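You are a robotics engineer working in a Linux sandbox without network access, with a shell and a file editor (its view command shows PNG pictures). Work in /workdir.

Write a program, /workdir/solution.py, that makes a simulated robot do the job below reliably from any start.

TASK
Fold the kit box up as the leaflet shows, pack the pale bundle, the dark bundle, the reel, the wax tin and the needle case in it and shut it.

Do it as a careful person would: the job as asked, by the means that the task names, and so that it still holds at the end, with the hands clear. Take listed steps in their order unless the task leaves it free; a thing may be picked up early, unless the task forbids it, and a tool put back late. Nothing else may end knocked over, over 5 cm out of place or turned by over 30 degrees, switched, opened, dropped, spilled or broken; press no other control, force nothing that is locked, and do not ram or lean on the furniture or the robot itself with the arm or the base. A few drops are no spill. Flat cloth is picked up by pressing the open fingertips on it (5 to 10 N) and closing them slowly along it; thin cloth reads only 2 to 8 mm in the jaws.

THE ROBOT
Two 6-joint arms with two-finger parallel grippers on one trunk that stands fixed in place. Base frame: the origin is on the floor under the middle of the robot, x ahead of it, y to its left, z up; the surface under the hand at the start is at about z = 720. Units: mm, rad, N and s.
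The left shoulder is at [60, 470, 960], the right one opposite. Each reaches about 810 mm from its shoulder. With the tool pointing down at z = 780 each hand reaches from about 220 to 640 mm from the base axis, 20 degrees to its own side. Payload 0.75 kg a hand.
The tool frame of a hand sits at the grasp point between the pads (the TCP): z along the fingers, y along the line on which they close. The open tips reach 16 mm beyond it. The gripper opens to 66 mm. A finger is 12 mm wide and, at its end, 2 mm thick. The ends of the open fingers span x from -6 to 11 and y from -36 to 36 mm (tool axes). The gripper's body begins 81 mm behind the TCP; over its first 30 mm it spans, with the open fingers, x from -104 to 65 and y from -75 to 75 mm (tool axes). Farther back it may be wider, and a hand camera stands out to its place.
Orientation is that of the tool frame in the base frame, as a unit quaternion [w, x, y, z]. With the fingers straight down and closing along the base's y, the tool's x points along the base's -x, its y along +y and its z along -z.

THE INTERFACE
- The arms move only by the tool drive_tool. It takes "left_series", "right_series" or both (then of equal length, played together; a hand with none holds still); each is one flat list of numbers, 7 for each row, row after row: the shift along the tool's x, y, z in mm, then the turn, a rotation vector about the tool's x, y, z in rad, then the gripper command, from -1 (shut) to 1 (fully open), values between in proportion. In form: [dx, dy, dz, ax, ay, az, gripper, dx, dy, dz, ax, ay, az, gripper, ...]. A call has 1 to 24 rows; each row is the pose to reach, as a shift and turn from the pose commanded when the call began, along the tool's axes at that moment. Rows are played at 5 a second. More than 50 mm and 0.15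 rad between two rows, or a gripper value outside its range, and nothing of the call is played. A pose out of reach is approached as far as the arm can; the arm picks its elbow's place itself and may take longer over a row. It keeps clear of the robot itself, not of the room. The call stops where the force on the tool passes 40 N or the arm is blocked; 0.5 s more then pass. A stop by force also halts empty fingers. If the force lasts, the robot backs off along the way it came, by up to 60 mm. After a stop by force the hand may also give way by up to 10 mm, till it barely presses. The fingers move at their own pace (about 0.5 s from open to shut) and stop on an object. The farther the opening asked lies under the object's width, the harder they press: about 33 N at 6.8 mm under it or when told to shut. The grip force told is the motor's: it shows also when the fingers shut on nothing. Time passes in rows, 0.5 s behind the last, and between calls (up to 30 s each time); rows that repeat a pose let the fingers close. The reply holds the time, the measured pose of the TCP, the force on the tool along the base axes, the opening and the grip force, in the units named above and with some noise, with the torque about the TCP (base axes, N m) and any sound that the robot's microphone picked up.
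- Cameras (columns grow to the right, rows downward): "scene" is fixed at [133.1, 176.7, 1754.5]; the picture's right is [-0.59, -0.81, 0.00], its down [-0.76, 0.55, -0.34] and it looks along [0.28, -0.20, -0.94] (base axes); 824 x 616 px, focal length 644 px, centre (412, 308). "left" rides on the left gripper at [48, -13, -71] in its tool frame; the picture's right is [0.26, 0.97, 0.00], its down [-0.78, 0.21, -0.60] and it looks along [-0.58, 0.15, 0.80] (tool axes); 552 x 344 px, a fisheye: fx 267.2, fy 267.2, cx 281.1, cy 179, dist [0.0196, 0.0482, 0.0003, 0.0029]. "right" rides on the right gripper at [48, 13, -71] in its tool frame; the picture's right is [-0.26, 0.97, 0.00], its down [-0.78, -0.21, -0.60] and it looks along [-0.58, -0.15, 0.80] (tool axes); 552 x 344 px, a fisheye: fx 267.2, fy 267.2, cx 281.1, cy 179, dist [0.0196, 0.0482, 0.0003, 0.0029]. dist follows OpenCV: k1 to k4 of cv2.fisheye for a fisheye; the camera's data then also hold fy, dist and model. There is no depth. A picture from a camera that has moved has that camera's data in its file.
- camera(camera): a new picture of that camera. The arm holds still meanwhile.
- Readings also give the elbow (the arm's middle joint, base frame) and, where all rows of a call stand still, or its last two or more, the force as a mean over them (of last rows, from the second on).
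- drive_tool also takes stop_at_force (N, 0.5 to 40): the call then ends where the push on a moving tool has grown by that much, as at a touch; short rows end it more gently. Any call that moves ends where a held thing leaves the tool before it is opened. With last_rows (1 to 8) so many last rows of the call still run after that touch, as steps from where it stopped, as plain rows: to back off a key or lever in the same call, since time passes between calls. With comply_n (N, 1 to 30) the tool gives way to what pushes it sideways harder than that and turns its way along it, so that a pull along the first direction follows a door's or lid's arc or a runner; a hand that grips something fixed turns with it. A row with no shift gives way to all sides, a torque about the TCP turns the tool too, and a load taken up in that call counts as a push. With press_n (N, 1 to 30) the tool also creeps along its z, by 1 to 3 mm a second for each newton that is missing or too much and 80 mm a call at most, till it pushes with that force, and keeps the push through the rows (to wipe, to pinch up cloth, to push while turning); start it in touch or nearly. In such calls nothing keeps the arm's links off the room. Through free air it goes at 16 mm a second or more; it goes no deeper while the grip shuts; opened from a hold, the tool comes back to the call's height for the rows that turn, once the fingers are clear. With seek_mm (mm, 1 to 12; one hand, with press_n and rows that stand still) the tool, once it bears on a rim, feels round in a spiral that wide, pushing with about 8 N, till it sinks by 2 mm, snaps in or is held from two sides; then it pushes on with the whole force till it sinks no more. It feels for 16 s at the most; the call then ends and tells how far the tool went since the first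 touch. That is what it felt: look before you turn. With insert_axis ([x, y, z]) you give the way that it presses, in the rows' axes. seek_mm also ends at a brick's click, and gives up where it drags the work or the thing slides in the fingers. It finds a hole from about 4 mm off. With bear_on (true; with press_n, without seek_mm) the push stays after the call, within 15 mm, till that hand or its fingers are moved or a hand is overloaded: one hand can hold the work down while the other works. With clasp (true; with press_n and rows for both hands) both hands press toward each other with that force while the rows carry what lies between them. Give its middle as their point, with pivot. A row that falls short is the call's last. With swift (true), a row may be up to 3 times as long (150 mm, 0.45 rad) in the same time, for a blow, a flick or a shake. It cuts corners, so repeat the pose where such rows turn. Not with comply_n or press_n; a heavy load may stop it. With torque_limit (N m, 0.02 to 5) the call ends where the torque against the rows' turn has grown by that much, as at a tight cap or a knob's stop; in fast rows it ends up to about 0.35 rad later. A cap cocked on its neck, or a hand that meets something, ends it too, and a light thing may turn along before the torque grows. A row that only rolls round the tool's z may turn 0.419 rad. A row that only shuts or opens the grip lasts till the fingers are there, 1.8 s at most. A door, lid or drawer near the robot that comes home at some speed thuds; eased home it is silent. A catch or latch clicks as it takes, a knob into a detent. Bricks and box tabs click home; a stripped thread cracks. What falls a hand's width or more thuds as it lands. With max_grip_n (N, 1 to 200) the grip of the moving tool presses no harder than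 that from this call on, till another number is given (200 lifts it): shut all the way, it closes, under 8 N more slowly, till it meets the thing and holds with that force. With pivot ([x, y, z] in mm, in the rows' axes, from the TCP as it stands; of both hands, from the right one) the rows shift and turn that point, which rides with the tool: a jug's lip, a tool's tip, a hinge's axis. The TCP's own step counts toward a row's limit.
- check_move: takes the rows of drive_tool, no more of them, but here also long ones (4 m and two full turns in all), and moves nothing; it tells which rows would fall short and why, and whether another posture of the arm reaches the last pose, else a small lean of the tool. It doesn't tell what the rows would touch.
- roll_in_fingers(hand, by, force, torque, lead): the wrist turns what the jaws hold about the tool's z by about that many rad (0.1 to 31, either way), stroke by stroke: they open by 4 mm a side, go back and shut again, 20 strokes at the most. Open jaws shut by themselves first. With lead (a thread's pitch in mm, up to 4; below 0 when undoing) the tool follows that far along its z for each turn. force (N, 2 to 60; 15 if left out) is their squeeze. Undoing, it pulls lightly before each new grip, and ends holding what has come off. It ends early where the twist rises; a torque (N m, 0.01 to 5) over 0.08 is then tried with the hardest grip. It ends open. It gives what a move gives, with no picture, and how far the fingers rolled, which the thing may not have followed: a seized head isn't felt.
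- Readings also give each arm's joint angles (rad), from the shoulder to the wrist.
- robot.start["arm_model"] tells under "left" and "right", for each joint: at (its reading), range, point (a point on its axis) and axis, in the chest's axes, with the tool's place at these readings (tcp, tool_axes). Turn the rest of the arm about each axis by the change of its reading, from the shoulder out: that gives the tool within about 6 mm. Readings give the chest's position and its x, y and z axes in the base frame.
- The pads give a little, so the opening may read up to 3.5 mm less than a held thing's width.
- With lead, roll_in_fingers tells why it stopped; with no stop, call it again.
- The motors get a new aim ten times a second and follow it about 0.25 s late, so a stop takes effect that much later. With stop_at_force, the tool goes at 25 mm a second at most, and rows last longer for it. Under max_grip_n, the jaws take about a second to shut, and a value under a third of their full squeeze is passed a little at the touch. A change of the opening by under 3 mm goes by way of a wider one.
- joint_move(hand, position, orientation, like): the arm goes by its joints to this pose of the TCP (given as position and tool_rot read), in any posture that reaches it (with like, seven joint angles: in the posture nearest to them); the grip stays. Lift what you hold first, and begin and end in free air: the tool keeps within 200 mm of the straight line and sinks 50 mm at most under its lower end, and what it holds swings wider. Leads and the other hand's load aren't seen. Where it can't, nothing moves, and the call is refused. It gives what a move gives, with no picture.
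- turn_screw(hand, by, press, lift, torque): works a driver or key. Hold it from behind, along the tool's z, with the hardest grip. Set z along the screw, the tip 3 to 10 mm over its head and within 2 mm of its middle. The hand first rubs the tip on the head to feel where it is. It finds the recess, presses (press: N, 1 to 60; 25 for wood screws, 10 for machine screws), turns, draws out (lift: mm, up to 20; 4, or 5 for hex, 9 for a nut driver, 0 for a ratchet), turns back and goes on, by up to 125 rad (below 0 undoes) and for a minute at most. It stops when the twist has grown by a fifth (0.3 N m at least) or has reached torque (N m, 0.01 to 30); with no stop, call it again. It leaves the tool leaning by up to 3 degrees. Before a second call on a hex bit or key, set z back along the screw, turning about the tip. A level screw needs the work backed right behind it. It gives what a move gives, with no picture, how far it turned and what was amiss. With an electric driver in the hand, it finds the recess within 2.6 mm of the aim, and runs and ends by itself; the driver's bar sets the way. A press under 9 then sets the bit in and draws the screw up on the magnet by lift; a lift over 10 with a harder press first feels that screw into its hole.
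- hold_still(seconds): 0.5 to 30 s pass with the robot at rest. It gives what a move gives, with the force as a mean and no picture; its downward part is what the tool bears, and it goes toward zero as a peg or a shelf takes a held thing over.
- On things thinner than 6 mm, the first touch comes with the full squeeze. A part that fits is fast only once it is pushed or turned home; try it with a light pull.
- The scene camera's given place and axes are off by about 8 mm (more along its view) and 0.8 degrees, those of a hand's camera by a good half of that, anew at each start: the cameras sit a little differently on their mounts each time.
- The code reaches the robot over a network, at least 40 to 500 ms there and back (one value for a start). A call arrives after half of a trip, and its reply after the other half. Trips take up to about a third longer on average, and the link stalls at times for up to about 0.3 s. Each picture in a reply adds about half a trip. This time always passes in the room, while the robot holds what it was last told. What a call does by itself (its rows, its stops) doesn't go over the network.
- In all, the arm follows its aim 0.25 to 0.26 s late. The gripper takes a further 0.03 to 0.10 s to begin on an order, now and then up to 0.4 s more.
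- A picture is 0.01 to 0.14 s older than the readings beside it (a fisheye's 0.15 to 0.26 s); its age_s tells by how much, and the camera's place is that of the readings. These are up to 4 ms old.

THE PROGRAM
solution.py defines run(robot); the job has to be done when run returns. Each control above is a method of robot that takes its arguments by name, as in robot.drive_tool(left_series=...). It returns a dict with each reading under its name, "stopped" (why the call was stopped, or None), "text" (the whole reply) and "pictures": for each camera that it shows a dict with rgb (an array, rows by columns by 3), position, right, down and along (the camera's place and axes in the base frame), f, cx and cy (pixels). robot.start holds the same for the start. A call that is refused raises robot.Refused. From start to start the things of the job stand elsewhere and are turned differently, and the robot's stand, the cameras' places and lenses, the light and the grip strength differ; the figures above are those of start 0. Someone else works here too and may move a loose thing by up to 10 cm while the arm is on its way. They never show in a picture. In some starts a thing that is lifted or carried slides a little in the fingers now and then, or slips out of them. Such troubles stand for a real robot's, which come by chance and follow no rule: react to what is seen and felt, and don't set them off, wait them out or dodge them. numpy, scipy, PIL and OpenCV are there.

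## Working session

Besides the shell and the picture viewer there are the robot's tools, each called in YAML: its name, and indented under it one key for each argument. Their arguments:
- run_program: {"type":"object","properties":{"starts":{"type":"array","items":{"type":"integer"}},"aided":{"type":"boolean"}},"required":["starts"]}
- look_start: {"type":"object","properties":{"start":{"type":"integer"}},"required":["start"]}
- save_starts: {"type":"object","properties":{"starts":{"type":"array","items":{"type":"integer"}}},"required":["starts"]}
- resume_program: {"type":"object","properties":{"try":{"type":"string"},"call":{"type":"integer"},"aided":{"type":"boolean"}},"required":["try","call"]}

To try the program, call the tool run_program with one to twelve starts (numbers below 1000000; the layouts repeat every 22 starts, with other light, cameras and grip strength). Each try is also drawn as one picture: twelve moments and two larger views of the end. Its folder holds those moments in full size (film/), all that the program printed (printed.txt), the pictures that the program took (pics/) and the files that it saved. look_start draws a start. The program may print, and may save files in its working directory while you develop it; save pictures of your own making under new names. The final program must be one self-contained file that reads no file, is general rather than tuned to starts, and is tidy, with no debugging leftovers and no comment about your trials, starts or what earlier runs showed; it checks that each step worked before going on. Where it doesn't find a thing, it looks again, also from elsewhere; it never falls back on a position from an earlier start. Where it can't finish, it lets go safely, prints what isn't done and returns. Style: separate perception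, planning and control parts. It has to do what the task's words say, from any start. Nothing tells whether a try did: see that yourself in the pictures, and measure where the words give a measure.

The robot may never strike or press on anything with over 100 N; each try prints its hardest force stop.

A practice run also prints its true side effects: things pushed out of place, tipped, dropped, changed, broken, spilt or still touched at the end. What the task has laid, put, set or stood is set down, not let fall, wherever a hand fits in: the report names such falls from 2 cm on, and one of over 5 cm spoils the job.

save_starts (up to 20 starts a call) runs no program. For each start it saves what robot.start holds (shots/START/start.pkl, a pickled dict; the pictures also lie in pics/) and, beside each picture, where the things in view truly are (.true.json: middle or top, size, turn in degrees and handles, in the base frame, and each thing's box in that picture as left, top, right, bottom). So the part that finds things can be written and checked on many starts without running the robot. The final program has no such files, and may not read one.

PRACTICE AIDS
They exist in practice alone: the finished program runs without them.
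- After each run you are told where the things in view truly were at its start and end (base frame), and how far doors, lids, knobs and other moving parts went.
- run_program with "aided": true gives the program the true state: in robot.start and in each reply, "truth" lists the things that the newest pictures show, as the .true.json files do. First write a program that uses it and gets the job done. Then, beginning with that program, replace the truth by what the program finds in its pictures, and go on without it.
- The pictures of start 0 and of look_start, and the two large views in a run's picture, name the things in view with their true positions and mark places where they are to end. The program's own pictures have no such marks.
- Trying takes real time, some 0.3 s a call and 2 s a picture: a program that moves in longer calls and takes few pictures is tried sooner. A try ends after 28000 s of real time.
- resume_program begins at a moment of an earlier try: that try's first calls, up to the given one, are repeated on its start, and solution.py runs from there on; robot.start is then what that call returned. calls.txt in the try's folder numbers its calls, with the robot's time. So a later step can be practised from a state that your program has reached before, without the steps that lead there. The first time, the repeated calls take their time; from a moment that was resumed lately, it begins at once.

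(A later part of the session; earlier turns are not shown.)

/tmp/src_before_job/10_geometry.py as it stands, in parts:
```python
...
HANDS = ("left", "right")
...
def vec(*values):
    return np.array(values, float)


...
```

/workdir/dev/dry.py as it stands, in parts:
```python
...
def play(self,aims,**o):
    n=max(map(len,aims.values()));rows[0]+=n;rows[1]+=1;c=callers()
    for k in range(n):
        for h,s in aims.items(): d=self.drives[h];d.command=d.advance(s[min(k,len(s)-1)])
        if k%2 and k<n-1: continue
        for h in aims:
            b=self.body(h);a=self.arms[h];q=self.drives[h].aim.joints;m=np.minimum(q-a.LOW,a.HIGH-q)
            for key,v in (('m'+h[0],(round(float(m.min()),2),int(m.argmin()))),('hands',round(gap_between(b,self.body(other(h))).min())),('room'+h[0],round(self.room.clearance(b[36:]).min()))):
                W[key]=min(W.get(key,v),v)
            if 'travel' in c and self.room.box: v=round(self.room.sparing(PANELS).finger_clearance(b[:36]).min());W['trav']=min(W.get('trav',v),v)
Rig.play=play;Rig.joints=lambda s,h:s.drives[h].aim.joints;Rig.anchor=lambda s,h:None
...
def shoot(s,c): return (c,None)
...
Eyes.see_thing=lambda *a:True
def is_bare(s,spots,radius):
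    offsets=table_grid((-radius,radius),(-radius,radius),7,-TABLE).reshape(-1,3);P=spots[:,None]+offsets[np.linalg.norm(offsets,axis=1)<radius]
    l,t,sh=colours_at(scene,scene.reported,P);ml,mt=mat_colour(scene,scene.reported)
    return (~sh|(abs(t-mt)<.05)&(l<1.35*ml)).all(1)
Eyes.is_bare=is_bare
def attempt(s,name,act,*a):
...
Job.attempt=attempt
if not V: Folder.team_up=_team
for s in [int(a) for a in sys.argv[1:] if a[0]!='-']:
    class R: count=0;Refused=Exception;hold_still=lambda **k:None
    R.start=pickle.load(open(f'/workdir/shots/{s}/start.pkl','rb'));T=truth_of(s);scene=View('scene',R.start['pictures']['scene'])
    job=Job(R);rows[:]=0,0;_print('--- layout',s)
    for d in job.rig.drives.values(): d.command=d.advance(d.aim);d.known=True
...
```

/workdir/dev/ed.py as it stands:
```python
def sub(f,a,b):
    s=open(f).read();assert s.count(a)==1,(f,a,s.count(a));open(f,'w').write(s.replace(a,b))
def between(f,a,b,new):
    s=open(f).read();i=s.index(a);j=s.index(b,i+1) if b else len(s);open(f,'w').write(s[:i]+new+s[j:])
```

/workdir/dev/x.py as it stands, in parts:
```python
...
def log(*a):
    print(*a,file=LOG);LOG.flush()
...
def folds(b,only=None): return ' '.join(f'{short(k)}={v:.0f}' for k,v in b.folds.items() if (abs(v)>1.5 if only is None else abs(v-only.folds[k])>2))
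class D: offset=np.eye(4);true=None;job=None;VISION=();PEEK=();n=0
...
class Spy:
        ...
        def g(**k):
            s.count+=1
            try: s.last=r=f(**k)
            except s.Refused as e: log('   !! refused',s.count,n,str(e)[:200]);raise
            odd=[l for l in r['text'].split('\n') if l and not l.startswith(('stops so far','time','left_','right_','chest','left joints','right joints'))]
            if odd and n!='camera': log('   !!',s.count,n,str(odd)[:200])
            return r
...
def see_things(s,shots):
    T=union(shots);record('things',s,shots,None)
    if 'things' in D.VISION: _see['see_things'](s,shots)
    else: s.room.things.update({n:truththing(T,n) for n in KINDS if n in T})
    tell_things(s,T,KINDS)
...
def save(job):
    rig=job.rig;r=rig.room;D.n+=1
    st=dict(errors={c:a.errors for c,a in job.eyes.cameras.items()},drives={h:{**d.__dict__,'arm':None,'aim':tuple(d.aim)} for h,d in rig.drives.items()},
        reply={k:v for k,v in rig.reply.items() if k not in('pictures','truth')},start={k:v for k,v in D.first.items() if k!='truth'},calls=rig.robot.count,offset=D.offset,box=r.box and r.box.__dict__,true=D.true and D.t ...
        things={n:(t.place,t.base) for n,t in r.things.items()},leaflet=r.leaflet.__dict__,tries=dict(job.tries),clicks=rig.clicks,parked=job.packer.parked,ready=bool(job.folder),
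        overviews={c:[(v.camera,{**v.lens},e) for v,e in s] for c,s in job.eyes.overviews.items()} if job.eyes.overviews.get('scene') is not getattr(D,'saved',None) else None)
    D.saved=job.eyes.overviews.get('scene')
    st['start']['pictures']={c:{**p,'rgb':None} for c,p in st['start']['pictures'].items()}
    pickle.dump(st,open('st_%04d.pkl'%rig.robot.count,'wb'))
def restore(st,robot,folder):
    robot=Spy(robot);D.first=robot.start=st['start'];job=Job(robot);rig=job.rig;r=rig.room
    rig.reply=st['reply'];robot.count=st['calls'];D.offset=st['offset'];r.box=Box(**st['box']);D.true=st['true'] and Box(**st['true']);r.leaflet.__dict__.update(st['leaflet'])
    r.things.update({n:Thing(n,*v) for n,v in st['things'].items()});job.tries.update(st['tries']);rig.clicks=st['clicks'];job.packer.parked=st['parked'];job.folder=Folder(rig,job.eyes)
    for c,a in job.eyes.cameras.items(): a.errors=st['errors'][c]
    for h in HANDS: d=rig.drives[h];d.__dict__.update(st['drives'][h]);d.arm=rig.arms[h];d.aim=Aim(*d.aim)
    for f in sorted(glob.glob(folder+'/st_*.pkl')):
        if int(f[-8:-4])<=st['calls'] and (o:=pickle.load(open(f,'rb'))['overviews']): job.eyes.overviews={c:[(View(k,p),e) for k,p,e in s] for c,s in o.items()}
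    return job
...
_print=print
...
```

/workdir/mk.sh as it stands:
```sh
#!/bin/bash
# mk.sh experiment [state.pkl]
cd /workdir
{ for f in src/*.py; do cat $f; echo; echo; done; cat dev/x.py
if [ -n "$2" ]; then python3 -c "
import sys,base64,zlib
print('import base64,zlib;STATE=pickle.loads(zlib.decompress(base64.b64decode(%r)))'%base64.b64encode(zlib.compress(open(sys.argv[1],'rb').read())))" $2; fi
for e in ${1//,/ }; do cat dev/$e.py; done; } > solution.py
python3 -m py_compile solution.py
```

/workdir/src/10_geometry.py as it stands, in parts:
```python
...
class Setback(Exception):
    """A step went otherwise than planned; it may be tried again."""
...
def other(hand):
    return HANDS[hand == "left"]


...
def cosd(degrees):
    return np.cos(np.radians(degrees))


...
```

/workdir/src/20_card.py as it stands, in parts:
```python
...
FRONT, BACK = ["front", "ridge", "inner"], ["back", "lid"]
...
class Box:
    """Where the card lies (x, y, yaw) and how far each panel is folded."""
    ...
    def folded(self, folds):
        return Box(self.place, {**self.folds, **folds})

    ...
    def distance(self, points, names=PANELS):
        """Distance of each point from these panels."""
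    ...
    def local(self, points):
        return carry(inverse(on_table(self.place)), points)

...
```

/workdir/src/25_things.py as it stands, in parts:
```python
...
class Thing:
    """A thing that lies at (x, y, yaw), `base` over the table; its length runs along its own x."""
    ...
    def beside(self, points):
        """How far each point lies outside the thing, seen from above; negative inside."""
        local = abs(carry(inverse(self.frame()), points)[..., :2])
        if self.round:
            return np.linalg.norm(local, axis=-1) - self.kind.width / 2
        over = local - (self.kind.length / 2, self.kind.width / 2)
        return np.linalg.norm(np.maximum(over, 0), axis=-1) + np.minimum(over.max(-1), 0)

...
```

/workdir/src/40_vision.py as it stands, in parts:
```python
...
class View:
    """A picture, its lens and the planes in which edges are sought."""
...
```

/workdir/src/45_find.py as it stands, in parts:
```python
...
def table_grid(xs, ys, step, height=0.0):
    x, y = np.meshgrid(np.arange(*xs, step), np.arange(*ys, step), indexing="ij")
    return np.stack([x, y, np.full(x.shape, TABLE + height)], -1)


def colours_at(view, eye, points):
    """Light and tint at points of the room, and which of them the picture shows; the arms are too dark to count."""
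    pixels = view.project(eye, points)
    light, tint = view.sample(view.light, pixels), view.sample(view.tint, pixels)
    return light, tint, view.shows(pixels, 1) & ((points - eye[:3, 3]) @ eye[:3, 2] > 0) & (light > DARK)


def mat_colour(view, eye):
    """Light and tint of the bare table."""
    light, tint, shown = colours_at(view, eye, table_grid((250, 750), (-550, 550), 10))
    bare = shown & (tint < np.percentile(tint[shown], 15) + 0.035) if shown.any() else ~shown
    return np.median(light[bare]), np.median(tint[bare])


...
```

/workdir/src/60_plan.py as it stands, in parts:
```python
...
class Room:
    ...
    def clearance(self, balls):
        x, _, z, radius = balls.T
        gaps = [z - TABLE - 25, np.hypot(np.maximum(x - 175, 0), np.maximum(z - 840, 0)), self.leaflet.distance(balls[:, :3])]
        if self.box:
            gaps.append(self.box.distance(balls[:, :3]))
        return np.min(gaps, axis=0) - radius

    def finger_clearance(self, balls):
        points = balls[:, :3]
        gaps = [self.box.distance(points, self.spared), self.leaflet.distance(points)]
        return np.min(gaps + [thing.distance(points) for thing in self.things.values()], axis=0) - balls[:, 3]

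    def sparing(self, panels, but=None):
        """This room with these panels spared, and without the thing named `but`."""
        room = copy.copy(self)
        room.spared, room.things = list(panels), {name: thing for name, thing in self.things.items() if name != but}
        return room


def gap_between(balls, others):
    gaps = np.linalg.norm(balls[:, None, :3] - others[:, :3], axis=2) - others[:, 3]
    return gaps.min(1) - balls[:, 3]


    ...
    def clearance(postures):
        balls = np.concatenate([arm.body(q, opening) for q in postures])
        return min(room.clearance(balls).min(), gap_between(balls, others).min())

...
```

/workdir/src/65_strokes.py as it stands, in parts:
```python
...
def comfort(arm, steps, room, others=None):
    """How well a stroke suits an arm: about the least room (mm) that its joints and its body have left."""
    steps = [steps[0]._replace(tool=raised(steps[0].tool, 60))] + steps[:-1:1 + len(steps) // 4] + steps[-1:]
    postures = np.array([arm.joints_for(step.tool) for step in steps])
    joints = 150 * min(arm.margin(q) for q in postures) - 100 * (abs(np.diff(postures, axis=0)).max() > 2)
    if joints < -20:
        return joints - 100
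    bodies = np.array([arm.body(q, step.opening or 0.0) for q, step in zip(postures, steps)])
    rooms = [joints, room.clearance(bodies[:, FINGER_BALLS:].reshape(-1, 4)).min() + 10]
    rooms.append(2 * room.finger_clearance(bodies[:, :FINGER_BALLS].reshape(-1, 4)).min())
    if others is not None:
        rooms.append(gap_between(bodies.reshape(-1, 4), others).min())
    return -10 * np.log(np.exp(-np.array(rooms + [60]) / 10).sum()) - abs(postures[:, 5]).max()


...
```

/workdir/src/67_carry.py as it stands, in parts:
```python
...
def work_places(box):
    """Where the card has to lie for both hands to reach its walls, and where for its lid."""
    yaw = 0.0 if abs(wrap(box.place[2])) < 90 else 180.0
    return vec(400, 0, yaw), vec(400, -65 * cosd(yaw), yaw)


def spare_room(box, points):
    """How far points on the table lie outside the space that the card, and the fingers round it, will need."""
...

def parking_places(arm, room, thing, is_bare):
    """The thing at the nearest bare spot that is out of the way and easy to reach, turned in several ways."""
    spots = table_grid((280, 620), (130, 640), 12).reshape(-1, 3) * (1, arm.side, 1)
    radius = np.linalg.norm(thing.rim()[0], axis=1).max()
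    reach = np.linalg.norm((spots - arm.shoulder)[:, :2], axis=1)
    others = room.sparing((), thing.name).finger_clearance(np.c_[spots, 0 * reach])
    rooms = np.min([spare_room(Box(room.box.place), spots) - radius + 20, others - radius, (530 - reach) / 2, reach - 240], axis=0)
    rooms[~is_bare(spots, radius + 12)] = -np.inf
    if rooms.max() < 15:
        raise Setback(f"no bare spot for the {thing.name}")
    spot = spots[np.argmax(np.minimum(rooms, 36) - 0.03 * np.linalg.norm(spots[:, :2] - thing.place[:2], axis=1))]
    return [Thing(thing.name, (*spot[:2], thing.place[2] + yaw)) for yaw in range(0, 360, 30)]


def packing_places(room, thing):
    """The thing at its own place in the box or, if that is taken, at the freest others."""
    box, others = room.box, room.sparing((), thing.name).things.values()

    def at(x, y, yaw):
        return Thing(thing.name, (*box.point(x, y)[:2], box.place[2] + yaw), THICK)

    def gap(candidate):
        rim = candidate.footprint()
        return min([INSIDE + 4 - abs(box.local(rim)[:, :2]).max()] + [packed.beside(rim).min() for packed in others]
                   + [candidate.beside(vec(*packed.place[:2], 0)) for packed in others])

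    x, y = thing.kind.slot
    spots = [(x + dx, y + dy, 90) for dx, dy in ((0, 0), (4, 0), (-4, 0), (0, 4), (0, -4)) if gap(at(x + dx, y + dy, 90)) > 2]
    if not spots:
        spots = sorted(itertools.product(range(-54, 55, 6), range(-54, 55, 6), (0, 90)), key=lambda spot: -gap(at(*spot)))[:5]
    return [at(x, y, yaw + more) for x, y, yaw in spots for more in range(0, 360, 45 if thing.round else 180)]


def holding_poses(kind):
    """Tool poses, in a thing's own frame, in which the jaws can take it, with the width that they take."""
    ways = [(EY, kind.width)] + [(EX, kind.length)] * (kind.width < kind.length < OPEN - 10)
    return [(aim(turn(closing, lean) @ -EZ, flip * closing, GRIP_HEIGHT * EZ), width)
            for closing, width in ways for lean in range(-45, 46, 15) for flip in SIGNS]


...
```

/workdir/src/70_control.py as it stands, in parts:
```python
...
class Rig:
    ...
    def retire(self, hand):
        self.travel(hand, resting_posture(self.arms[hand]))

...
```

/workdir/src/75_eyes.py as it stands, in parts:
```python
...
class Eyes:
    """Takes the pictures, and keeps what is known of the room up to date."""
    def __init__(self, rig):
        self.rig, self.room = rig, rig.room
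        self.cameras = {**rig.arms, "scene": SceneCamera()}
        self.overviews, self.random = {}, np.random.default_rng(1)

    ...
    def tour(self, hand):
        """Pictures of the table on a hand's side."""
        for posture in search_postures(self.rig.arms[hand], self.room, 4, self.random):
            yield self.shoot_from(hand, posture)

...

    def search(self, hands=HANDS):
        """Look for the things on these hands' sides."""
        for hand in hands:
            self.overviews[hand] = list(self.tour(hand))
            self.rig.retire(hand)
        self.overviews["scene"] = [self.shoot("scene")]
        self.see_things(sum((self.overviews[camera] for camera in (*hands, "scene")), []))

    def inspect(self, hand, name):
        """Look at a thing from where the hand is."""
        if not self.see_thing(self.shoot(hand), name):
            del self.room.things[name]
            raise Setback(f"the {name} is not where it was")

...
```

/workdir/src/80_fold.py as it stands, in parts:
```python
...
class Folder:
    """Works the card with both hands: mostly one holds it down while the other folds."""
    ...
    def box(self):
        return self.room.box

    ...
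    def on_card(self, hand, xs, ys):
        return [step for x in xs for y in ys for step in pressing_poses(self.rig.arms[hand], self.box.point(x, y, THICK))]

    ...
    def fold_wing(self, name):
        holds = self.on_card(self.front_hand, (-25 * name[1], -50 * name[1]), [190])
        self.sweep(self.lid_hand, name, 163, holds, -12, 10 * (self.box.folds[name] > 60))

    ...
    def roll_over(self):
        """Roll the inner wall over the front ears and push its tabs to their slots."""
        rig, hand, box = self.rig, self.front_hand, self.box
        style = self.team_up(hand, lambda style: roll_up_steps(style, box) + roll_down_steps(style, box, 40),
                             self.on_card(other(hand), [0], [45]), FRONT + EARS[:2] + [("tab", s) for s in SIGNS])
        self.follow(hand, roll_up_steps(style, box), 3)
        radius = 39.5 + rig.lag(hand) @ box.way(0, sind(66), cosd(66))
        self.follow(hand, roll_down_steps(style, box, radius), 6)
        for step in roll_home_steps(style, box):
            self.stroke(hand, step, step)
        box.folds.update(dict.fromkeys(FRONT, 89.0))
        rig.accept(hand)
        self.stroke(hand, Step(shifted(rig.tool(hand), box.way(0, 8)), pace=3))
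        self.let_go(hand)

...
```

```bash
cd /workdir; python3 - <<'E'
exec(open('dev/ed.py').read())
sub('src/65_strokes.py','rooms.append(gap_between(bodies.reshape(-1, 4), others).min())','rooms.append(gap_between(bodies.reshape(-1, 4), others).min() - 30)')
sub('src/67_carry.py','vec(400, -65 * cosd(yaw), yaw)','vec(390, -75 * cosd(yaw), yaw)')
sub('src/67_carry.py','for lean in range(-45, 46, 15)','for lean in (-45, -35, -25, -15, 0, 15, 25, 35, 45)')
sub('src/80_fold.py','self.on_card(other(hand), [0], [45])','self.on_card(other(hand), [0], (45, 60))')
E
(python3 dev/dry.py 13 -v > tmp/d1.txt &  python3 dev/dry.py 17 -v > tmp/d2.txt; wait); grep -v 'look at' tmp/d1.txt tmp/d2.txt -h
```

```text
--- layout 13
find the flat card         {'ml': (0.54, 4), 'hands': 301, 'rooml': 199, 'mr': (0.82, 4), 'roomr': 140} t=4 cpu 0 
find the pale bundle       {'ml': (0.35, 4), 'hands': 473, 'rooml': 199, 'trav': 200, 'mr': (0.7, 4), 'roomr': 199} t=30 cpu 1 
bring the card within reach {'mr': (0.28, 4), 'hands': 145, 'roomr': 43, 'trav': 70, 'ml': (0.42, 4), 'rooml': 63} t=56 cpu 1 
    right Style(lean=-15, flip=-1) holder lean 34.0 [45.  45.   3.3]
fold side -1               {'ml': (0.26, 1), 'hands': 61, 'rooml': 19, 'trav': 52, 'mr': (0.26, 4), 'roomr': 26} t=116 cpu 8 
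    right Style(lean=40, flip=-1) holder lean 34.0 [-20.   45.    4.9]
fold side +1               {'ml': (0.37, 1), 'hands': 77, 'rooml': 24, 'trav': 52, 'mr': (0.05, 1), 'roomr': 9} t=184 cpu 7 
    right Style(lean=40, flip=1) holder lean 30.0 [-81.6  23.9   4.6]
fold front ear -1          {'ml': (0.14, 4), 'hands': 66, 'rooml': 23, 'trav': 28, 'mr': (0.26, 4), 'roomr': 26} t=241 cpu 4 
    right Style(lean=-35, flip=1) holder lean 35.0 [81.6 24.1  4.9]
fold front ear +1          {'ml': (0.15, 1), 'hands': 66, 'rooml': 10, 'trav': 28, 'mr': (0.25, 1), 'roomr': 40} t=297 cpu 3 
    left Style(lean=-40, flip=-1) holder lean 25.0 [-81.6 -23.7   4.2]
fold back ear -1           {'mr': (0.18, 4), 'hands': 62, 'roomr': 30, 'trav': 28, 'ml': (0.26, 4), 'rooml': 26} t=354 cpu 4 
    left Style(lean=40, flip=-1) holder lean 25.0 [ 81.6 -23.7   4.2]
fold back ear +1           {'mr': (0.12, 1), 'hands': 65, 'roomr': 30, 'trav': 28, 'ml': (0.26, 1), 'rooml': 34} t=410 cpu 2 
    right Style(lean=0, flip=1) holder lean 44.0 [-0.  25.   5.5]
raise the front wall       {'ml': (0.28, 1), 'hands': 76, 'rooml': 1, 'trav': 36, 'mr': (0.41, 5), 'roomr': 34} t=480 cpu 5 
    right Style(lean=-5, flip=1) holder lean 34.0 [ 0.  60.   3.3]
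roll the front wall over   {'ml': (0.36, 1), 'hands': 59, 'rooml': 19, 'trav': 31, 'mr': (0.31, 1), 'roomr': 18} t=537 cpu 6 
seat the tabs              {'mr': (0.49, 1), 'hands': 273, 'roomr': 68, 'trav': 69} t=571 cpu 0 
bring the card within reach {'mr': (0.17, 4), 'hands': 90, 'roomr': 20, 'trav': 60, 'ml': (0.37, 4), 'rooml': 63} t=614 cpu 2 
    left Style(lean=35, flip=1) holder lean 44.0 [ 25.  190.    3.6]
fold wing -1               {'mr': (0.06, 1), 'hands': 36, 'roomr': -3, 'trav': 54, 'ml': (0.16, 4), 'rooml': 11} t=679 cpu 4 BAD
    left Style(lean=-30, flip=-1) holder lean 34.0 [-25.  190.    4.9]
fold wing +1               {'mr': (0.15, 1), 'hands': 40, 'roomr': 20, 'trav': 54, 'ml': (0.28, 1), 'rooml': 23} t=743 cpu 4 BAD
    left Style(lean=10, flip=1) holder lean 34.0 [ -0.  160.    4.9]
fold the flap              {'mr': (0.15, 1), 'hands': 57, 'roomr': 5, 'trav': 55, 'ml': (0.52, 1), 'rooml': 63} t=803 cpu 3 
    left Style(lean=-15, flip=1) holder lean 22.0 [0. 0. 4.]
raise the back wall        {'mr': (0.4, 1), 'hands': 105, 'roomr': 18, 'trav': 61, 'ml': (0.04, 4), 'rooml': 35} t=856 cpu 5 
    left ease -0 lean 25 width 25 [573. 300.  17.] -> [428. -33. 270.]
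pack the pale bundle       {'ml': (0.14, 1), 'hands': 241, 'rooml': 11, 'trav': 55} t=896 cpu 2 
    left ease 5 lean 15 width 25 [463. 393. -12.] -> [352. -33. 270.]
pack the dark bundle       {'ml': (0.1, 4), 'hands': 205, 'rooml': 25, 'trav': 59} t=922 cpu 2 
    right ease 12 lean 15 width 48 [ 625. -388.    0.] -> [ 423. -104.  315.]
pack the reel              {'mr': (0.28, 1), 'hands': 330, 'roomr': 48, 'trav': 58} t=946 cpu 6 
    right ease 1 lean 15 width 46 [ 649. -262.    0.] -> [ 357. -104.  225.]
pack the wax tin           {'mr': (0.09, 1), 'hands': 312, 'roomr': 37, 'trav': 50} t=976 cpu 6 
    right ease 3 lean 0 width 22 [ 340. -301. -179.] -> [390. -48. 270.]
pack the needle case       {'mr': (0.23, 1), 'hands': 242, 'roomr': 56, 'trav': 69} t=999 cpu 1 
shut the lid               {'mr': (0.4, 4), 'hands': 70, 'roomr': 46, 'trav': 37, 'ml': (0.25, 1), 'rooml': 23} t=1053 cpu 2 
DONE t=0
t=1073
--- layout 17
find the flat card         {'ml': (0.44, 4), 'hands': 118, 'rooml': 199, 'mr': (0.65, 4), 'roomr': 199} t=5 cpu 0 
find the pale bundle       {'ml': (0.31, 4), 'hands': 504, 'rooml': 126, 'trav': 207, 'mr': (0.51, 4), 'roomr': 179} t=35 cpu 1 
    left ease 40 lean 15 width 51 [469. 228.  16.] -> [388. 334. 226.]
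put the pale bundle aside  {'ml': (0.39, 4), 'hands': 537, 'rooml': 62, 'trav': 56} t=62 cpu 3 
    left ease 42 lean 15 width 25 [461. 298. 226.] -> [292. 322. 526.]
put the dark bundle aside  {'ml': (0.43, 1), 'hands': 542, 'rooml': 62, 'trav': 59} t=82 cpu 2 
    right ease 45 lean 15 width 48 [ 475. -337.  120.] -> [ 400. -406.   16.]
put the reel aside         {'mr': (0.51, 1), 'hands': 503, 'roomr': 62, 'trav': 58} t=107 cpu 2 
bring the card within reach {'ml': (0.27, 1), 'hands': 119, 'rooml': 43, 'trav': 70, 'mr': (0.25, 4), 'roomr': 59} t=132 cpu 1 
    left Style(lean=-40, flip=1) holder lean 34.0 [45.  45.   4.9]
fold side -1               {'mr': (0.37, 4), 'hands': 86, 'roomr': 24, 'trav': 52, 'ml': (0.06, 1), 'rooml': 9} t=198 cpu 7 
    left Style(lean=15, flip=1) holder lean 34.0 [-45.   45.    3.3]
fold side +1               {'mr': (0.26, 1), 'hands': 61, 'roomr': 19, 'trav': 39, 'ml': (0.26, 4), 'rooml': 26} t=262 cpu 7 
    left Style(lean=35, flip=-1) holder lean 35.0 [-81.6  24.1   4.9]
fold front ear -1          {'mr': (0.15, 1), 'hands': 66, 'roomr': 10, 'trav': 28, 'ml': (0.25, 1), 'rooml': 40} t=317 cpu 2 
    left Style(lean=-40, flip=-1) holder lean 30.0 [81.6 23.9  4.6]
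fold front ear +1          {'mr': (0.14, 4), 'hands': 66, 'roomr': 23, 'trav': 28, 'ml': (0.26, 4), 'rooml': 26} t=375 cpu 4 
    right Style(lean=-35, flip=1) holder lean 35.0 [-81.6 -10.1   4.9]
fold back ear -1           {'ml': (0.12, 1), 'hands': 53, 'rooml': 10, 'trav': 28, 'mr': (0.26, 1), 'roomr': 27} t=431 cpu 3 
    right Style(lean=40, flip=1) holder lean 25.0 [ 81.6 -23.7   4.2]
fold back ear +1           {'ml': (0.18, 4), 'hands': 62, 'rooml': 30, 'trav': 28, 'mr': (0.26, 4), 'roomr': 26} t=488 cpu 4 
    left Style(lean=0, flip=-1) holder lean 44.0 [ 0.  25.   5.5]
raise the front wall       {'mr': (0.28, 1), 'hands': 76, 'roomr': 1, 'trav': 36, 'ml': (0.41, 5), 'rooml': 34} t=555 cpu 7 
    left Style(lean=5, flip=-1) holder lean 34.0 [-0.  60.   3.3]
roll the front wall over   {'mr': (0.36, 1), 'hands': 59, 'roomr': 19, 'trav': 31, 'ml': (0.31, 1), 'rooml': 18} t=615 cpu 5 
seat the tabs              {'ml': (0.49, 1), 'hands': 273, 'rooml': 68, 'trav': 69} t=646 cpu 0 
bring the card within reach {'ml': (0.17, 4), 'hands': 90, 'rooml': 20, 'trav': 60, 'mr': (0.37, 4), 'roomr': 63} t=686 cpu 1 
    right Style(lean=30, flip=1) holder lean 34.0 [ 50.  190.    4.9]
fold wing -1               {'ml': (0.15, 4), 'hands': 60, 'rooml': 16, 'trav': 57, 'mr': (0.28, 1), 'roomr': 23} t=750 cpu 3 
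    right Style(lean=-35, flip=-1) holder lean 44.0 [-25.  190.    3.6]
fold wing +1               {'ml': (0.06, 1), 'hands': 36, 'rooml': -3, 'trav': 53, 'mr': (0.16, 4), 'roomr': 11} t=812 cpu 3 BAD
    right Style(lean=-10, flip=-1) holder lean 34.0 [ -0.  160.    4.9]
fold the flap              {'ml': (0.16, 1), 'hands': 57, 'rooml': 5, 'trav': 55, 'mr': (0.52, 1), 'roomr': 63} t=872 cpu 3 
    right Style(lean=15, flip=-1) holder lean 22.0 [-0. -0.  4.]
raise the back wall        {'ml': (0.4, 1), 'hands': 105, 'rooml': 18, 'trav': 61, 'mr': (0.04, 4), 'roomr': 35} t=925 cpu 5 
    left ease 14 lean 0 width 25 [388. 334. 226.] -> [352.  33. 450.]
pack the pale bundle       {'ml': (0.27, 1), 'hands': 226, 'rooml': 48, 'trav': 62} t=967 cpu 2 
    left ease 8 lean 15 width 25 [292. 322. 526.] -> [428.  33. 270.]
pack the dark bundle       {'ml': (0.26, 1), 'hands': 336, 'rooml': 34, 'trav': 59} t=992 cpu 1 
    right ease -4 lean 25 width 48 [ 400. -406.  100.] -> [361. 100. 270.]
pack the reel              {'mr': (0.08, 1), 'hands': 169, 'roomr': 12, 'trav': 56} t=1023 cpu 3 
    right ease 12 lean 35 width 46 [ 694. -339.    0.] -> [ 508. -502.  -77.]
    right ease -7 lean 35 width 46 [ 508. -502.   60.] -> [423. 104. 405.]
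pack the wax tin           {'mr': (0.06, 4), 'hands': 196, 'roomr': 18, 'trav': 58} t=1077 cpu 4 
    right ease 33 lean 15 width 22 [ 584. -345.  -53.] -> [ 448. -478.   97.]
    right ease -2 lean 15 width 22 [ 448. -478.   97.] -> [390.  44. 450.]
pack the needle case       {'mr': (0.11, 1), 'hands': 197, 'roomr': 13, 'trav': 66} t=1136 cpu 2 
shut the lid               {'ml': (0.4, 4), 'hands': 70, 'rooml': 46, 'trav': 37, 'mr': (0.25, 1), 'roomr': 23} t=1189 cpu 2 
DONE t=0
t=1210
```

```bash
cd /workdir; python3 - <<'E'
exec(open('dev/ed.py').read())
sub('src/67_carry.py','    x, y = thing.kind.slot\n','    x, y = np.sign(cosd(box.place[2])) * vec(*thing.kind.slot)\n')
sub('src/80_fold.py','holds, -12, 10','holds, -15, 10')
sub('dev/dry.py',"if not V: Folder.team_up=_team","""if not V: Folder.team_up=_team
if '-f' in sys.argv:
    Eyes.survey=lambda s,p:setattr(s.rig,'clicks',2)
    for n,f in dict(fold_side=lambda s,n:{n:88},fold_wing=lambda s,n:{n:88},fold_ear=lambda s,n:{n:88},raise_front=lambda s:{'front':45},roll_over=lambda s:dict.fromkeys(FRONT,89),fold_flap=lambda s:{'flap':53},lift_lid=lambda s:{'back':19},shut_lid=lambda s:dict(back=90,lid=90,flap=88)).items():
        setattr(Folder,n,lambda s,*a,f=f:s.box.folds.update(f(s,*a)))""")
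sub('dev/dry.py',"            if 'travel' in c and","            if '-w' in sys.argv and (g:=self.room.clearance(b[36:])).min()<5: _print('   low',h,c[:3],36+g.argmin(),g.min().round(),self.room.box.local(b[36+g.argmin(),:3]))\n            if 'travel' in c and")
E
(python3 dev/dry.py -f $(seq 0 10) > tmp/d1.txt &  python3 dev/dry.py -f $(seq 11 21) > tmp/d2.txt; wait); cat tmp/d1.txt tmp/d2.txt | cut -c1-150 | awk '/^---/{printf "\n%s ",$3;next} /ease/{printf "[%s e%s l%s w%s",substr($1,1,1),$3,$5,$7; if ($3<-5) printf "%s",$0; printf "] ";next} /^t=|^DONE/{next} {printf "\n    %s\n",$0}'
```

```text
0 [r e45 l0 w46] [r e48 l15 w22] [l e49 l15 w25] [l e-3 l15 w25] [l e2 l15 w25] [r e12 l15 w48] [r e14 l0 w46] [r e2 l0 w22] 
1 [r e44 l15 w46] [l e1 l25 w25] [l e3 l15 w25] [r e12 l15 w48] [r e14 l0 w46] [r e0 l0 w22] 
2 [l e47 l15 w25] [l e0 l25 w25] [l e7 l15 w25] [r e11 l15 w48] [r e14 l0 w46] [r e3 l0 w22] 
3 [l e-0 l25 w25] [l e7 l15 w25] [r e12 l15 w48] [r e14 l0 w46] [r e2 l0 w22] 
4 [l e1 l25 w25] [l e7 l15 w25] [r e12 l15 w48] [r e10 l0 w46] [r e3 l0 w22] 
5 [l e48 l15 w25] [r e46 l15 w48] [l e-3 l15 w25] [l e7 l15 w25] [r e12 l15 w48] [r e12 l0 w46] [r e0 l0 w22] 
6 [r e46 l15 w48] 
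    Setback (put the needle case aside): no bare spot for the needle case

    Setback (put the needle case aside): no bare spot for the needle case

    Setback (put the needle case aside): no bare spot for the needle case

    Setback (put the needle case aside): no bare spot for the needle case

    TROUBLE put the needle case aside

7 [l e-6 l45 w51    left ease -6 lean 45 width 51 [726. 309.  95.] -> [508. 370. 125.]] [l e1 l25 w25] [l e7 l15 w25] [r e4 l35 w48] [r e12 l15 w48] [r e14 l0 w46] [r e3 l0 w22] 
8 [r e46 l15 w48] [r e48 l0 w22] [l e1 l25 w25] [l e3 l15 w25] [r e12 l15 w48] [r e11 l0 w46] [r e3 l0 w22] 
9 [l e20 l25 w51] [l e1 l25 w25] [l e5 l15 w25] [r e12 l15 w48] [r e14 l0 w46] [r e3 l0 w22] 
10 [l e1 l25 w25] [l e7 l15 w25] [r e3 l25 w48] [r e14 l0 w46] [r e3 l0 w22] 
11 [l e10 l25 w51] [l e-3 l15 w25] [l e-3 l35 w25] [l e7 l15 w25] [r e12 l15 w48] [r e14 l0 w46] [r e3 l0 w22] 
12 [l e49 l15 w25] [l e45 l0 w25] [l e-3 l15 w25] [l e7 l15 w25] [r e10 l15 w48] [r e14 l0 w46] [r e5 l35 w22] [r e3 l0 w22] 
13 [l e1 l25 w25] [l e4 l15 w25] [r e12 l15 w48] [r e1 l15 w46] [r e3 l0 w22] 
14 [r e46 l15 w46] [r e48 l0 w22] [l e1 l25 w25] [l e3 l15 w25] [r e12 l15 w48] [r e14 l0 w46] [r e3 l0 w22] 
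15 [r e44 l15 w48] [r e32 l15 w46] 
    Setback (put the needle case aside): no bare spot for the needle case

    Setback (put the needle case aside): no bare spot for the needle case

    Setback (put the needle case aside): no bare spot for the needle case

    Setback (put the needle case aside): no bare spot for the needle case

    TROUBLE put the needle case aside

16 [r e44 l0 w46] [l e48 l15 w25] [l e-3 l15 w25] [l e7 l15 w25] [r e12 l15 w48] [r e14 l0 w46] [r e3 l0 w22] 
17 [l e40 l15 w51] [l e42 l15 w25] [r e45 l15 w48] [l e11 l0 w25] [l e11 l0 w25] [r e-1 l25 w48] [r e12 l35 w46] [r e0 l15 w46] [r e33 l15 w22] [r e-7 l35 w22    right ease -7 lean 35 width 22 [ 448. -478.   97.] -> [390. 106. 270.]] 
18 [l e46 l15 w25] [l e-1 l25 w25] [l e3 l15 w25] [r e10 l15 w48] [r e14 l0 w46] [r e3 l0 w22] 
19 [l e48 l15 w25] [l e40 l15 w25] [l e-3 l15 w25] [l e7 l15 w25] [r e-8 l45 w48    right ease -8 lean 45 width 48 [ 749. -333.    0.] -> [ 520. -454.   73.]] [r e12 l15 w48] 
    pack the reel              {'mr': (-0.06, 4), 'hands': 330, 'roomr': 1, 'trav': 54} t=249 cpu 8 BAD
[r e14 l0 w46] [r e2 l0 w22] 
20 [l e45 l15 w25] [l e22 l25 w51] [l e-3 l15 w25] [l e7 l15 w25] [r e12 l15 w48] [r e8 l15 w46] [r e3 l0 w22] 
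21 [r e47 l15 w46] [l e1 l25 w25] [l e9 l35 w51] [l e7 l15 w25] [r e12 l15 w48] [r e14 l0 w46] [r e-1 l15 w22] 
```

```bash
cd /workdir; python3 - <<'E'
exec(open('dev/ed.py').read())
between('src/67_carry.py','def parking_places','def packing_places','''def parking_places(arm, room, thing, is_bare):
    """The thing, turned in several ways, at near spots that are bare, out of the way and easy to reach."""
    step = 6.0
    grid = table_grid((220, 660), sorted((80 * arm.side, 680 * arm.side)), step)
    points, patch = grid.reshape(-1, 3), table_grid((-42, 43), (-42, 43), step)
    gaps = np.minimum(spare_room(Box(room.box.place), points) + 18, room.sparing((), thing.name).finger_clearance(
        np.c_[points, np.zeros(len(points))])).reshape(grid.shape[:2])
    bare = np.pad(is_bare(grid), 1).astype(np.uint8)
    gaps = np.minimum(gaps, step * cv2.distanceTransform(bare, cv2.DIST_L2, 3)[1:-1, 1:-1] + 10).astype(np.float32)
    reach, way = (np.linalg.norm(grid[..., :2] - centre[:2], axis=2) for centre in (arm.shoulder, thing.place))
    spots = []
    for yaw in range(0, 180, 30):
        outline = (Thing(thing.name, (0, 0, yaw)).beside(patch) < step / 2).astype(np.uint8)
        rooms = np.min([cv2.erode(gaps, outline), (560 - reach) / 2, reach - 230, np.full(reach.shape, 34)], axis=0)
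        best = np.unravel_index(np.argmax(rooms - 0.03 * way), rooms.shape)
        spots.append((rooms[best], (*grid[best][:2], yaw)))
    needed = max(16, max(spots)[0] - 6)
    if max(spots)[0] < needed:
        raise Setback(f"no bare spot for the {thing.name}")
    return [Thing(thing.name, vec(*place) + (0, 0, more)) for gap, place in spots if gap >= needed for more in (0, 180)]


''')
between('src/75_eyes.py','    def is_bare',None,'''    def is_bare(self, points):
        """Where the search showed bare table, or only the card and the things."""
        box, things = self.searched
        bare = (box.distance(points.reshape(-1, 3)) < 8).reshape(points.shape[:-1])
        for thing in things:
            bare |= thing.beside(points) < 16
        for view, eye in self.overviews:
            (light, tint, shown), (mat_light, mat_tint) = colours_at(view, eye, points), mat_colour(view, eye)
            bare |= shown & (abs(tint - mat_tint) < 0.05) & (abs(np.log((light + 1) / mat_light)) < 0.3)
        return bare
''')
between('src/75_eyes.py','    def search','    def inspect','''    def search(self):
        """Look for the things all over the table."""
        self.overviews = []
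        for hand in HANDS:
            self.overviews += self.tour(hand)
            self.rig.retire(hand)
        self.overviews.append(self.shoot("scene"))
        self.see_things(self.overviews)
        self.searched = self.room.box.folded({}), list(self.room.things.values())

''')
sub('src/75_eyes.py','self.overviews, self.random = {}, np.random.default_rng(1)','self.overviews, self.searched, self.random = [], None, np.random.default_rng(1)')
between('dev/x.py','        overviews={c:','    st[\'start\'][\'pictures\']','''        searched=job.eyes.searched and (job.eyes.searched[0].__dict__,[(t.name,t.place,t.base) for t in job.eyes.searched[1]]),
        overviews=[(v.camera,{**v.lens},e) for v,e in job.eyes.overviews] if job.eyes.overviews is not getattr(D,'saved',None) else None)
    D.saved=job.eyes.overviews
''')
sub('dev/x.py',"job.eyes.overviews={c:[(View(k,p),e) for k,p,e in s] for c,s in o.items()}","job.eyes.overviews=[(View(k,p),e) for k,p,e in o]\n    job.eyes.searched=st['searched'] and (Box(**st['searched'][0]),[Thing(*t) for t in st['searched'][1]])")
sub('dev/x.py',"parked=job.packer.parked,","parked=job.packer.parked,task=D.task,")
between('dev/dry.py','def is_bare','Eyes.is_bare','''_bare=Eyes.is_bare
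def is_bare(s,P):
    s.overviews=[(scene,scene.reported)];l,t,sh=colours_at(scene,scene.reported,P)
    return _bare(s,P)|(l<.8*mat_colour(scene,scene.reported)[0])&(abs(P[...,1]+390)>10)&(P[...,1]>-390)
''')
E
(python3 dev/dry.py -f 6 8 > tmp/d1.txt &  python3 dev/dry.py -f 15 14 > tmp/d2.txt; wait); cat tmp/d1.txt tmp/d2.txt | cut -c1-150; ./mk.sh e20; df -h /workdir | tail -1; du -sh runs
```

```text
--- layout 6
    right ease 44 lean 15 width 48 [ 308. -202.  160.] -> [ 268. -302.  180.]
    right ease 48 lean 0 width 22 [ 397. -245.  159.] -> [ 466. -314.  210.]
    left ease 1 lean 25 width 25 [539. 468. 244.] -> [428. -33.  90.]
    left ease 7 lean 15 width 25 [367. 518. -71.] -> [352. -33. 270.]
    right ease 10 lean 15 width 48 [ 268. -302.  120.] -> [ 423. -104.  315.]
    right ease -1 lean 25 width 46 [ 625. -162.   20.] -> [ 353. -100.  360.]
    right ease 3 lean 0 width 22 [ 466. -314.  210.] -> [390. -48. 270.]
DONE t=0
t=256
--- layout 8
    right ease 44 lean 15 width 48 [ 312. -204.  160.] -> [ 268. -302.  180.]
    right ease 48 lean 0 width 22 [ 424. -249. -127.] -> [ 466. -314.  210.]
    left ease 1 lean 25 width 25 [406. 515. 244.] -> [428. -33. 270.]
    left ease 3 lean 15 width 25 [456. 402. 166.] -> [352. -33. 270.]
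    right ease 10 lean 15 width 48 [ 268. -302.  120.] -> [ 423. -104.  315.]
    right ease 11 lean 0 width 46 [ 556. -225.    0.] -> [ 357. -104.  225.]
    right ease 3 lean 0 width 22 [ 466. -314.  210.] -> [390. -48. 270.]
DONE t=0
t=253
--- layout 15
    right ease 45 lean 0 width 48 [ 463. -301.   20.] -> [ 478. -320.   30.]
    right ease 42 lean 15 width 46 [ 310. -220.   80.] -> [ 262. -296.    0.]
    right ease 30 lean 25 width 22 [ 333. -311.  -82.] -> [ 340. -332.   30.]
    left ease 0 lean 25 width 25 [467. 399. -79.] -> [428. -33. 270.]
    left ease 7 lean 15 width 25 [532. 443.  69.] -> [352. -33. 270.]
    right ease 12 lean 15 width 48 [ 478. -320.  120.] -> [ 423. -104.  135.]
    right ease 11 lean 0 width 46 [ 262. -296.  160.] -> [ 357. -104.  225.]
    right ease 3 lean 0 width 22 [ 340. -332.   30.] -> [390. -48.  90.]
DONE t=0
t=277
--- layout 14
    right ease 46 lean 15 width 46 [ 336. -232.    0.] -> [ 310. -320.   30.]
    right ease 48 lean 0 width 22 [ 420. -246.  -31.] -> [ 436. -326.   30.]
    left ease 1 lean 25 width 25 [553. 502. -74.] -> [428. -33. 270.]
    left ease 3 lean 15 width 25 [305. 445. 143.] -> [352. -33. 270.]
    right ease 12 lean 15 width 48 [ 526. -275.   60.] -> [ 423. -104.  315.]
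    right ease 13 lean 0 width 46 [ 310. -320.   40.] -> [ 357. -104.  405.]
    right ease 3 lean 0 width 22 [ 436. -326.   30.] -> [390. -48.  90.]
DONE t=0
t=249
/dev/vda        252G  2.4G   79G   3% /
771M	runs
```

run_program:
  starts: [110,112,116,117,119,121,123,125,126,127,129,131]
  aided: true

```text
start 110: the program ran to its end; ended at 1853 s after 956 calls; force stops 7, the hardest at 51 N; side effects: none; picture: runs/040_start110/film.png
truly, at the start (base frame, mm): kit box middle [362.0, -8.0, 721.0], turned -29.0 degrees; pale bundle middle [351.0, 385.0, 732.0], turned 58.0 degrees; kit box inside top [363.0, -7.0, 723.0], turned -29.0 degrees; dark bundle middle [626.0, 314.0, 732.0], turned 147.0 degrees; reel middle [516.0, -279.0, 732.0], turned 50.0 degrees; wax tin middle [421.0, -280.0, 730.0], turned 0.0 degrees; needle case middle [273.0, -283.0, 729.0], turned -152.0 degrees; kit box left back ear middle [322.0, 141.0, 721.0], turned to 0.0 degrees (shut 90.0, open 0.0); kit box back wall middle [416.0, 91.0, 721.0], turned to -0.0 degrees (shut 90.0, open 0.0); kit box left side middle [268.0, 43.0, 721.0], turned to -0.0 degrees (shut 90.0, open 0.0); kit box front wall middle [309.0, -107.0, 721.0], turned to -0.0 degrees (shut 90.0, open 0.0); kit box left lid wing middle [384.0, 234.0, 721.0], turned to 0.0 degrees (shut 90.0, open 0.0); kit box wall top middle [295.0, -132.0, 721.0], turned to -0.0 degrees (shut 90.0, open 0.0); kit box inner wall middle [281.0, -157.0, 721.0], turned to -0.0 degrees (shut 90.0, open 0.0); kit box lid middle [467.0, 185.0, 721.0], turned to 0.0 degrees (shut 90.0, open 0.0); kit box right front ear middle [403.0, -158.0, 721.0], turned to -0.0 degrees (shut 90.0, open 0.0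)
truly, at the end (base frame, mm): kit box middle [324.0, 185.0, 721.0], turned -5.0 degrees; kit box inside top [324.0, 187.0, 723.0], turned -5.0 degrees; dark bundle middle [626.0, 314.0, 732.0], turned 147.0 degrees; reel middle [516.0, -279.0, 732.0], turned 50.0 degrees; wax tin middle [422.0, -322.0, 730.0], turned 10.0 degrees; needle case middle [278.0, -322.0, 729.0], turned -151.0 degrees; kit box lid flap middle [351.0, 484.0, 797.0], turned to 42.8 degrees (shut 90.0, open 0.0); kit box left lid wing middle [265.0, 402.0, 770.0], turned to 87.3 degrees (shut 90.0, open 0.0); kit box right lid wing middle [418.0, 388.0, 770.0], turned to 92.6 degrees (shut 90.0, open 0.0); kit box lid middle [343.0, 398.0, 750.0], turned to 20.3 degrees (shut 90.0, open 0.0); kit box right back ear middle [386.0, 270.0, 748.0], turned to 75.7 degrees (shut 90.0, open 0.0); kit box left back ear middle [279.0, 274.0, 746.0], turned to 88.0 degrees (shut 90.0, open 0.0); kit box back wall middle [334.0, 297.0, 722.0], turned to 0.0 degrees (shut 90.0, open 0.0); pale slat middle [413.0, -556.0, 748.0], turned -90.0 degrees; kit box left side middle [243.0, 192.0, 747.0], turned to 91.5 degrees (shut 90.0, open 0.0); kit box right side middle [405.0, 178.0, 747.0], turned to 88.9 degrees (shut 90.0, open 0.0)
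truly, parts that move: kit box left back ear turns from 90 (shut) to 0 (open) degrees: 0 at the start, -60.4 to 165.1 on the way, 88 at the end; kit box back wall turns from 90 (shut) to 0 (open) degrees: -0 at the start, -0.2 to 17.2 on the way, 0 at the end; kit box left side turns from 90 (shut) to 0 (open) degrees: -0 at the start, -0 to 155.3 on the way, 91.5 at the end; kit box front wall turns from 90 (shut) to 0 (open) degrees: -0 at the start, -0 to 90.5 on the way, 89.5 at the end; kit box left lid wing turns from 90 (shut) to 0 (open) degrees: 0 at the start, 0 to 162.8 on the way, 87.3 at the end; kit box wall top turns from 90 (shut) to 0 (open) degrees: -0 at the start, -2.5 to 97.3 on the way, 80.9 at the end; kit box inner wall turns from 90 (shut) to 0 (open) degrees: -0 at the start, -2.8 to 108.7 on the way, 98.2 at the end; kit box lid turns from 90 (shut) to 0 (open) degrees: 0 at the start, -0.3 to 69.4 on the way, 20.3 at the end
Setback (raise the back wall): a move was cut short: stopped in row 3 (left hand): the force on the tool passed its limit at 40 N (the readings are from after the stop); the commanded pose is now the measured one
Setback (bring the card within reach): a move was cut short: stopped in row 4 (left hand): the force on the tool passed its limit at 51 N (the readings are from after the stop); the commanded pose is now the measured one
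Setback (bring the card within reach): a move was cut short: stopped in row 4 (left hand): the force on the tool passed its limit at 47 N (the readings are from after the stop); the commanded pose is now the measured one
Setback (bring the card within reach): a move was cut short: stopped in row 4 (left hand): the force on the tool passed its limit at 47 N (the readings are from after the stop); the commanded pose is now the measured one
Setback (bring the card within reach): a move was cut short: stopped in row 4 (left hand): the force on the tool passed its limit at 47 N (the readings are from after the stop); the commanded pose is now the measured one
Setback (bring the card within reach): a move was cut short: stopped in row 4 (left hand): the force on the tool passed its limit at 46 N (the readings are from after the stop); the commanded pose is now the measured one
Setback (bring the card within reach): a move was cut short: stopped in row 4 (left hand): the force on the tool passed its limit at 50 N (the readings are from after the stop); the commanded pose is now the measured one

start 112: the program ran to its end; ended at 716 s after 358 calls; force stops 0; side effects: none; picture: runs/040_start112/film.png
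truly, at the start (base frame, mm): kit box middle [466.0, 5.0, 721.0], turned 14.0 degrees; pale bundle middle [586.0, 388.0, 732.0], turned 92.0 degrees; kit box inside top [466.0, 7.0, 723.0], turned 14.0 degrees; dark bundle middle [398.0, 317.0, 735.0], turned 19.0 degrees; reel middle [643.0, -360.0, 732.0], turned -128.0 degrees; wax tin middle [414.0, -312.0, 730.0], turned 114.0 degrees; needle case middle [548.0, -272.0, 729.0], turned -120.0 degrees; kit box lid middle [414.0, 218.0, 721.0], turned to -0.0 degrees (shut 90.0, open 0.0); kit box left lid wing middle [319.0, 199.0, 721.0], turned to 0.0 degrees (shut 90.0, open 0.0); kit box back wall middle [440.0, 114.0, 721.0], turned to 0.0 degrees (shut 90.0, open 0.0); kit box left back ear middle [336.0, 89.0, 721.0], turned to 0.0 degrees (shut 90.0, open 0.0); kit box lid flap middle [390.0, 318.0, 721.0], turned to -0.0 degrees (shut 90.0, open 0.0); kit box right lid wing middle [508.0, 244.0, 721.0], turned to 0.0 degrees (shut 90.0, open 0.0); kit box left front ear middle [389.0, -129.0, 721.0], turned to -0.0 degrees (shut 90.0, open 0.0); kit box right back ear middle [544.0, 139.0, 721.0], turned to 0.0 degrees (shut 90.0, open 0.0); kit box left side middle [362.0, -20.0, 721.0], turned to -0.0 degrees (shut 90.0, open 0.0)
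truly, at the end (base frame, mm): kit box middle [403.0, 5.0, 721.0], turned 3.0 degrees; pale bundle middle [586.0, 388.0, 732.0], turned 92.0 degrees; kit box inside top [403.0, 6.0, 723.0], turned 3.0 degrees; dark bundle middle [387.0, 397.0, 732.0], turned 60.0 degrees; reel middle [643.0, -360.0, 732.0], turned -128.0 degrees; wax tin middle [414.0, -312.0, 730.0], turned 114.0 degrees; needle case middle [548.0, -272.0, 729.0], turned -120.0 degrees; kit box lid flap middle [386.0, 326.0, 722.0], turned to 0.1 degrees (shut 90.0, open 0.0); kit box left lid wing middle [295.0, 222.0, 722.0], turned to 0.1 degrees (shut 90.0, open 0.0); kit box lid middle [391.0, 223.0, 721.0], turned to -0.0 degrees (shut 90.0, open 0.0); kit box right lid wing middle [488.0, 232.0, 722.0], turned to 0.1 degrees (shut 90.0, open 0.0); kit box inner wall middle [412.0, -165.0, 722.0], turned to -0.0 degrees (shut 90.0, open 0.0); pale slat middle [513.0, -556.0, 748.0], turned -90.0 degrees; kit box left front ear middle [311.0, -107.0, 748.0], turned to -38.9 degrees (shut 90.0, open 0.0); kit box left back ear middle [300.0, 105.0, 748.0], turned to -38.9 degrees (shut 90.0, open 0.0); kit box wall top middle [411.0, -136.0, 722.0], turned to -0.0 degrees (shut 90.0, open 0.0)
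truly, parts that move: kit box lid turns from 90 (shut) to 0 (open) degrees: -0 at the start, -0.2 to -0 on the way, -0 at the end; kit box left lid wing turns from 90 (shut) to 0 (open) degrees: 0 at the start, 0 to 0.1 on the way, 0.1 at the end; kit box back wall turns from 90 (shut) to 0 (open) degrees: 0 at the start, 0 to 0.2 on the way, 0 at the end; kit box left back ear turns from 90 (shut) to 0 (open) degrees: 0 at the start, -69.3 to 0.1 on the way, -38.9 at the end; kit box lid flap turns from 90 (shut) to 0 (open) degrees: -0 at the start, -0 to 0.1 on the way, 0.1 at the end; kit box right lid wing turns from 90 (shut) to 0 (open) degrees: 0 at the start, 0 to 0.1 on the way, 0.1 at the end; kit box left front ear turns from 90 (shut) to 0 (open) degrees: -0 at the start, -69.3 to -0 on the way, -38.9 at the end; kit box right back ear turns from 90 (shut) to 0 (open) degrees: 0 at the start, 0 to 0.2 on the way, 0.2 at the end
Setback (fold side +1): a move was cut short: out of reach
Setback (fold side +1): a move was cut short: out of reach
Setback (fold side +1): a move was cut short: out of reach
Setback (fold side +1): a move was cut short: out of reach

start 116: the program ran to its end; ended at 2632 s after 1372 calls; force stops 6, the hardest at 40 N; side effects: none; picture: runs/040_start116/film.png
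truly, at the start (base frame, mm): kit box middle [446.0, 14.0, 721.0], turned -1.0 degrees; pale bundle middle [539.0, 468.0, 732.0], turned 154.0 degrees; kit box inside top [446.0, 16.0, 723.0], turned -1.0 degrees; dark bundle middle [367.0, 518.0, 732.0], turned -161.0 degrees; reel middle [308.0, -202.0, 732.0], turned -124.0 degrees; wax tin middle [625.0, -162.0, 730.0], turned -117.0 degrees; needle case middle [397.0, -245.0, 729.0], turned 159.0 degrees; kit box inner wall middle [442.0, -155.0, 721.0], turned to -0.0 degrees (shut 90.0, open 0.0); kit box wall top middle [443.0, -127.0, 721.0], turned to -0.0 degrees (shut 90.0, open 0.0); kit box left front ear middle [336.0, -96.0, 721.0], turned to -0.0 degrees (shut 90.0, open 0.0); kit box front wall middle [443.0, -98.0, 721.0], turned to -0.0 degrees (shut 90.0, open 0.0); kit box left lid wing middle [354.0, 239.0, 721.0], turned to 0.0 degrees (shut 90.0, open 0.0); kit box left back ear middle [341.0, 128.0, 721.0], turned to 0.0 degrees (shut 90.0, open 0.0); kit box lid middle [450.0, 233.0, 721.0], turned to 0.0 degrees (shut 90.0, open 0.0); kit box right front ear middle [550.0, -101.0, 721.0], turned to -0.0 degrees (shut 90.0, open 0.0); kit box left side middle [338.0, 17.0, 721.0], turned to -0.0 degrees (shut 90.0, open 0.0)
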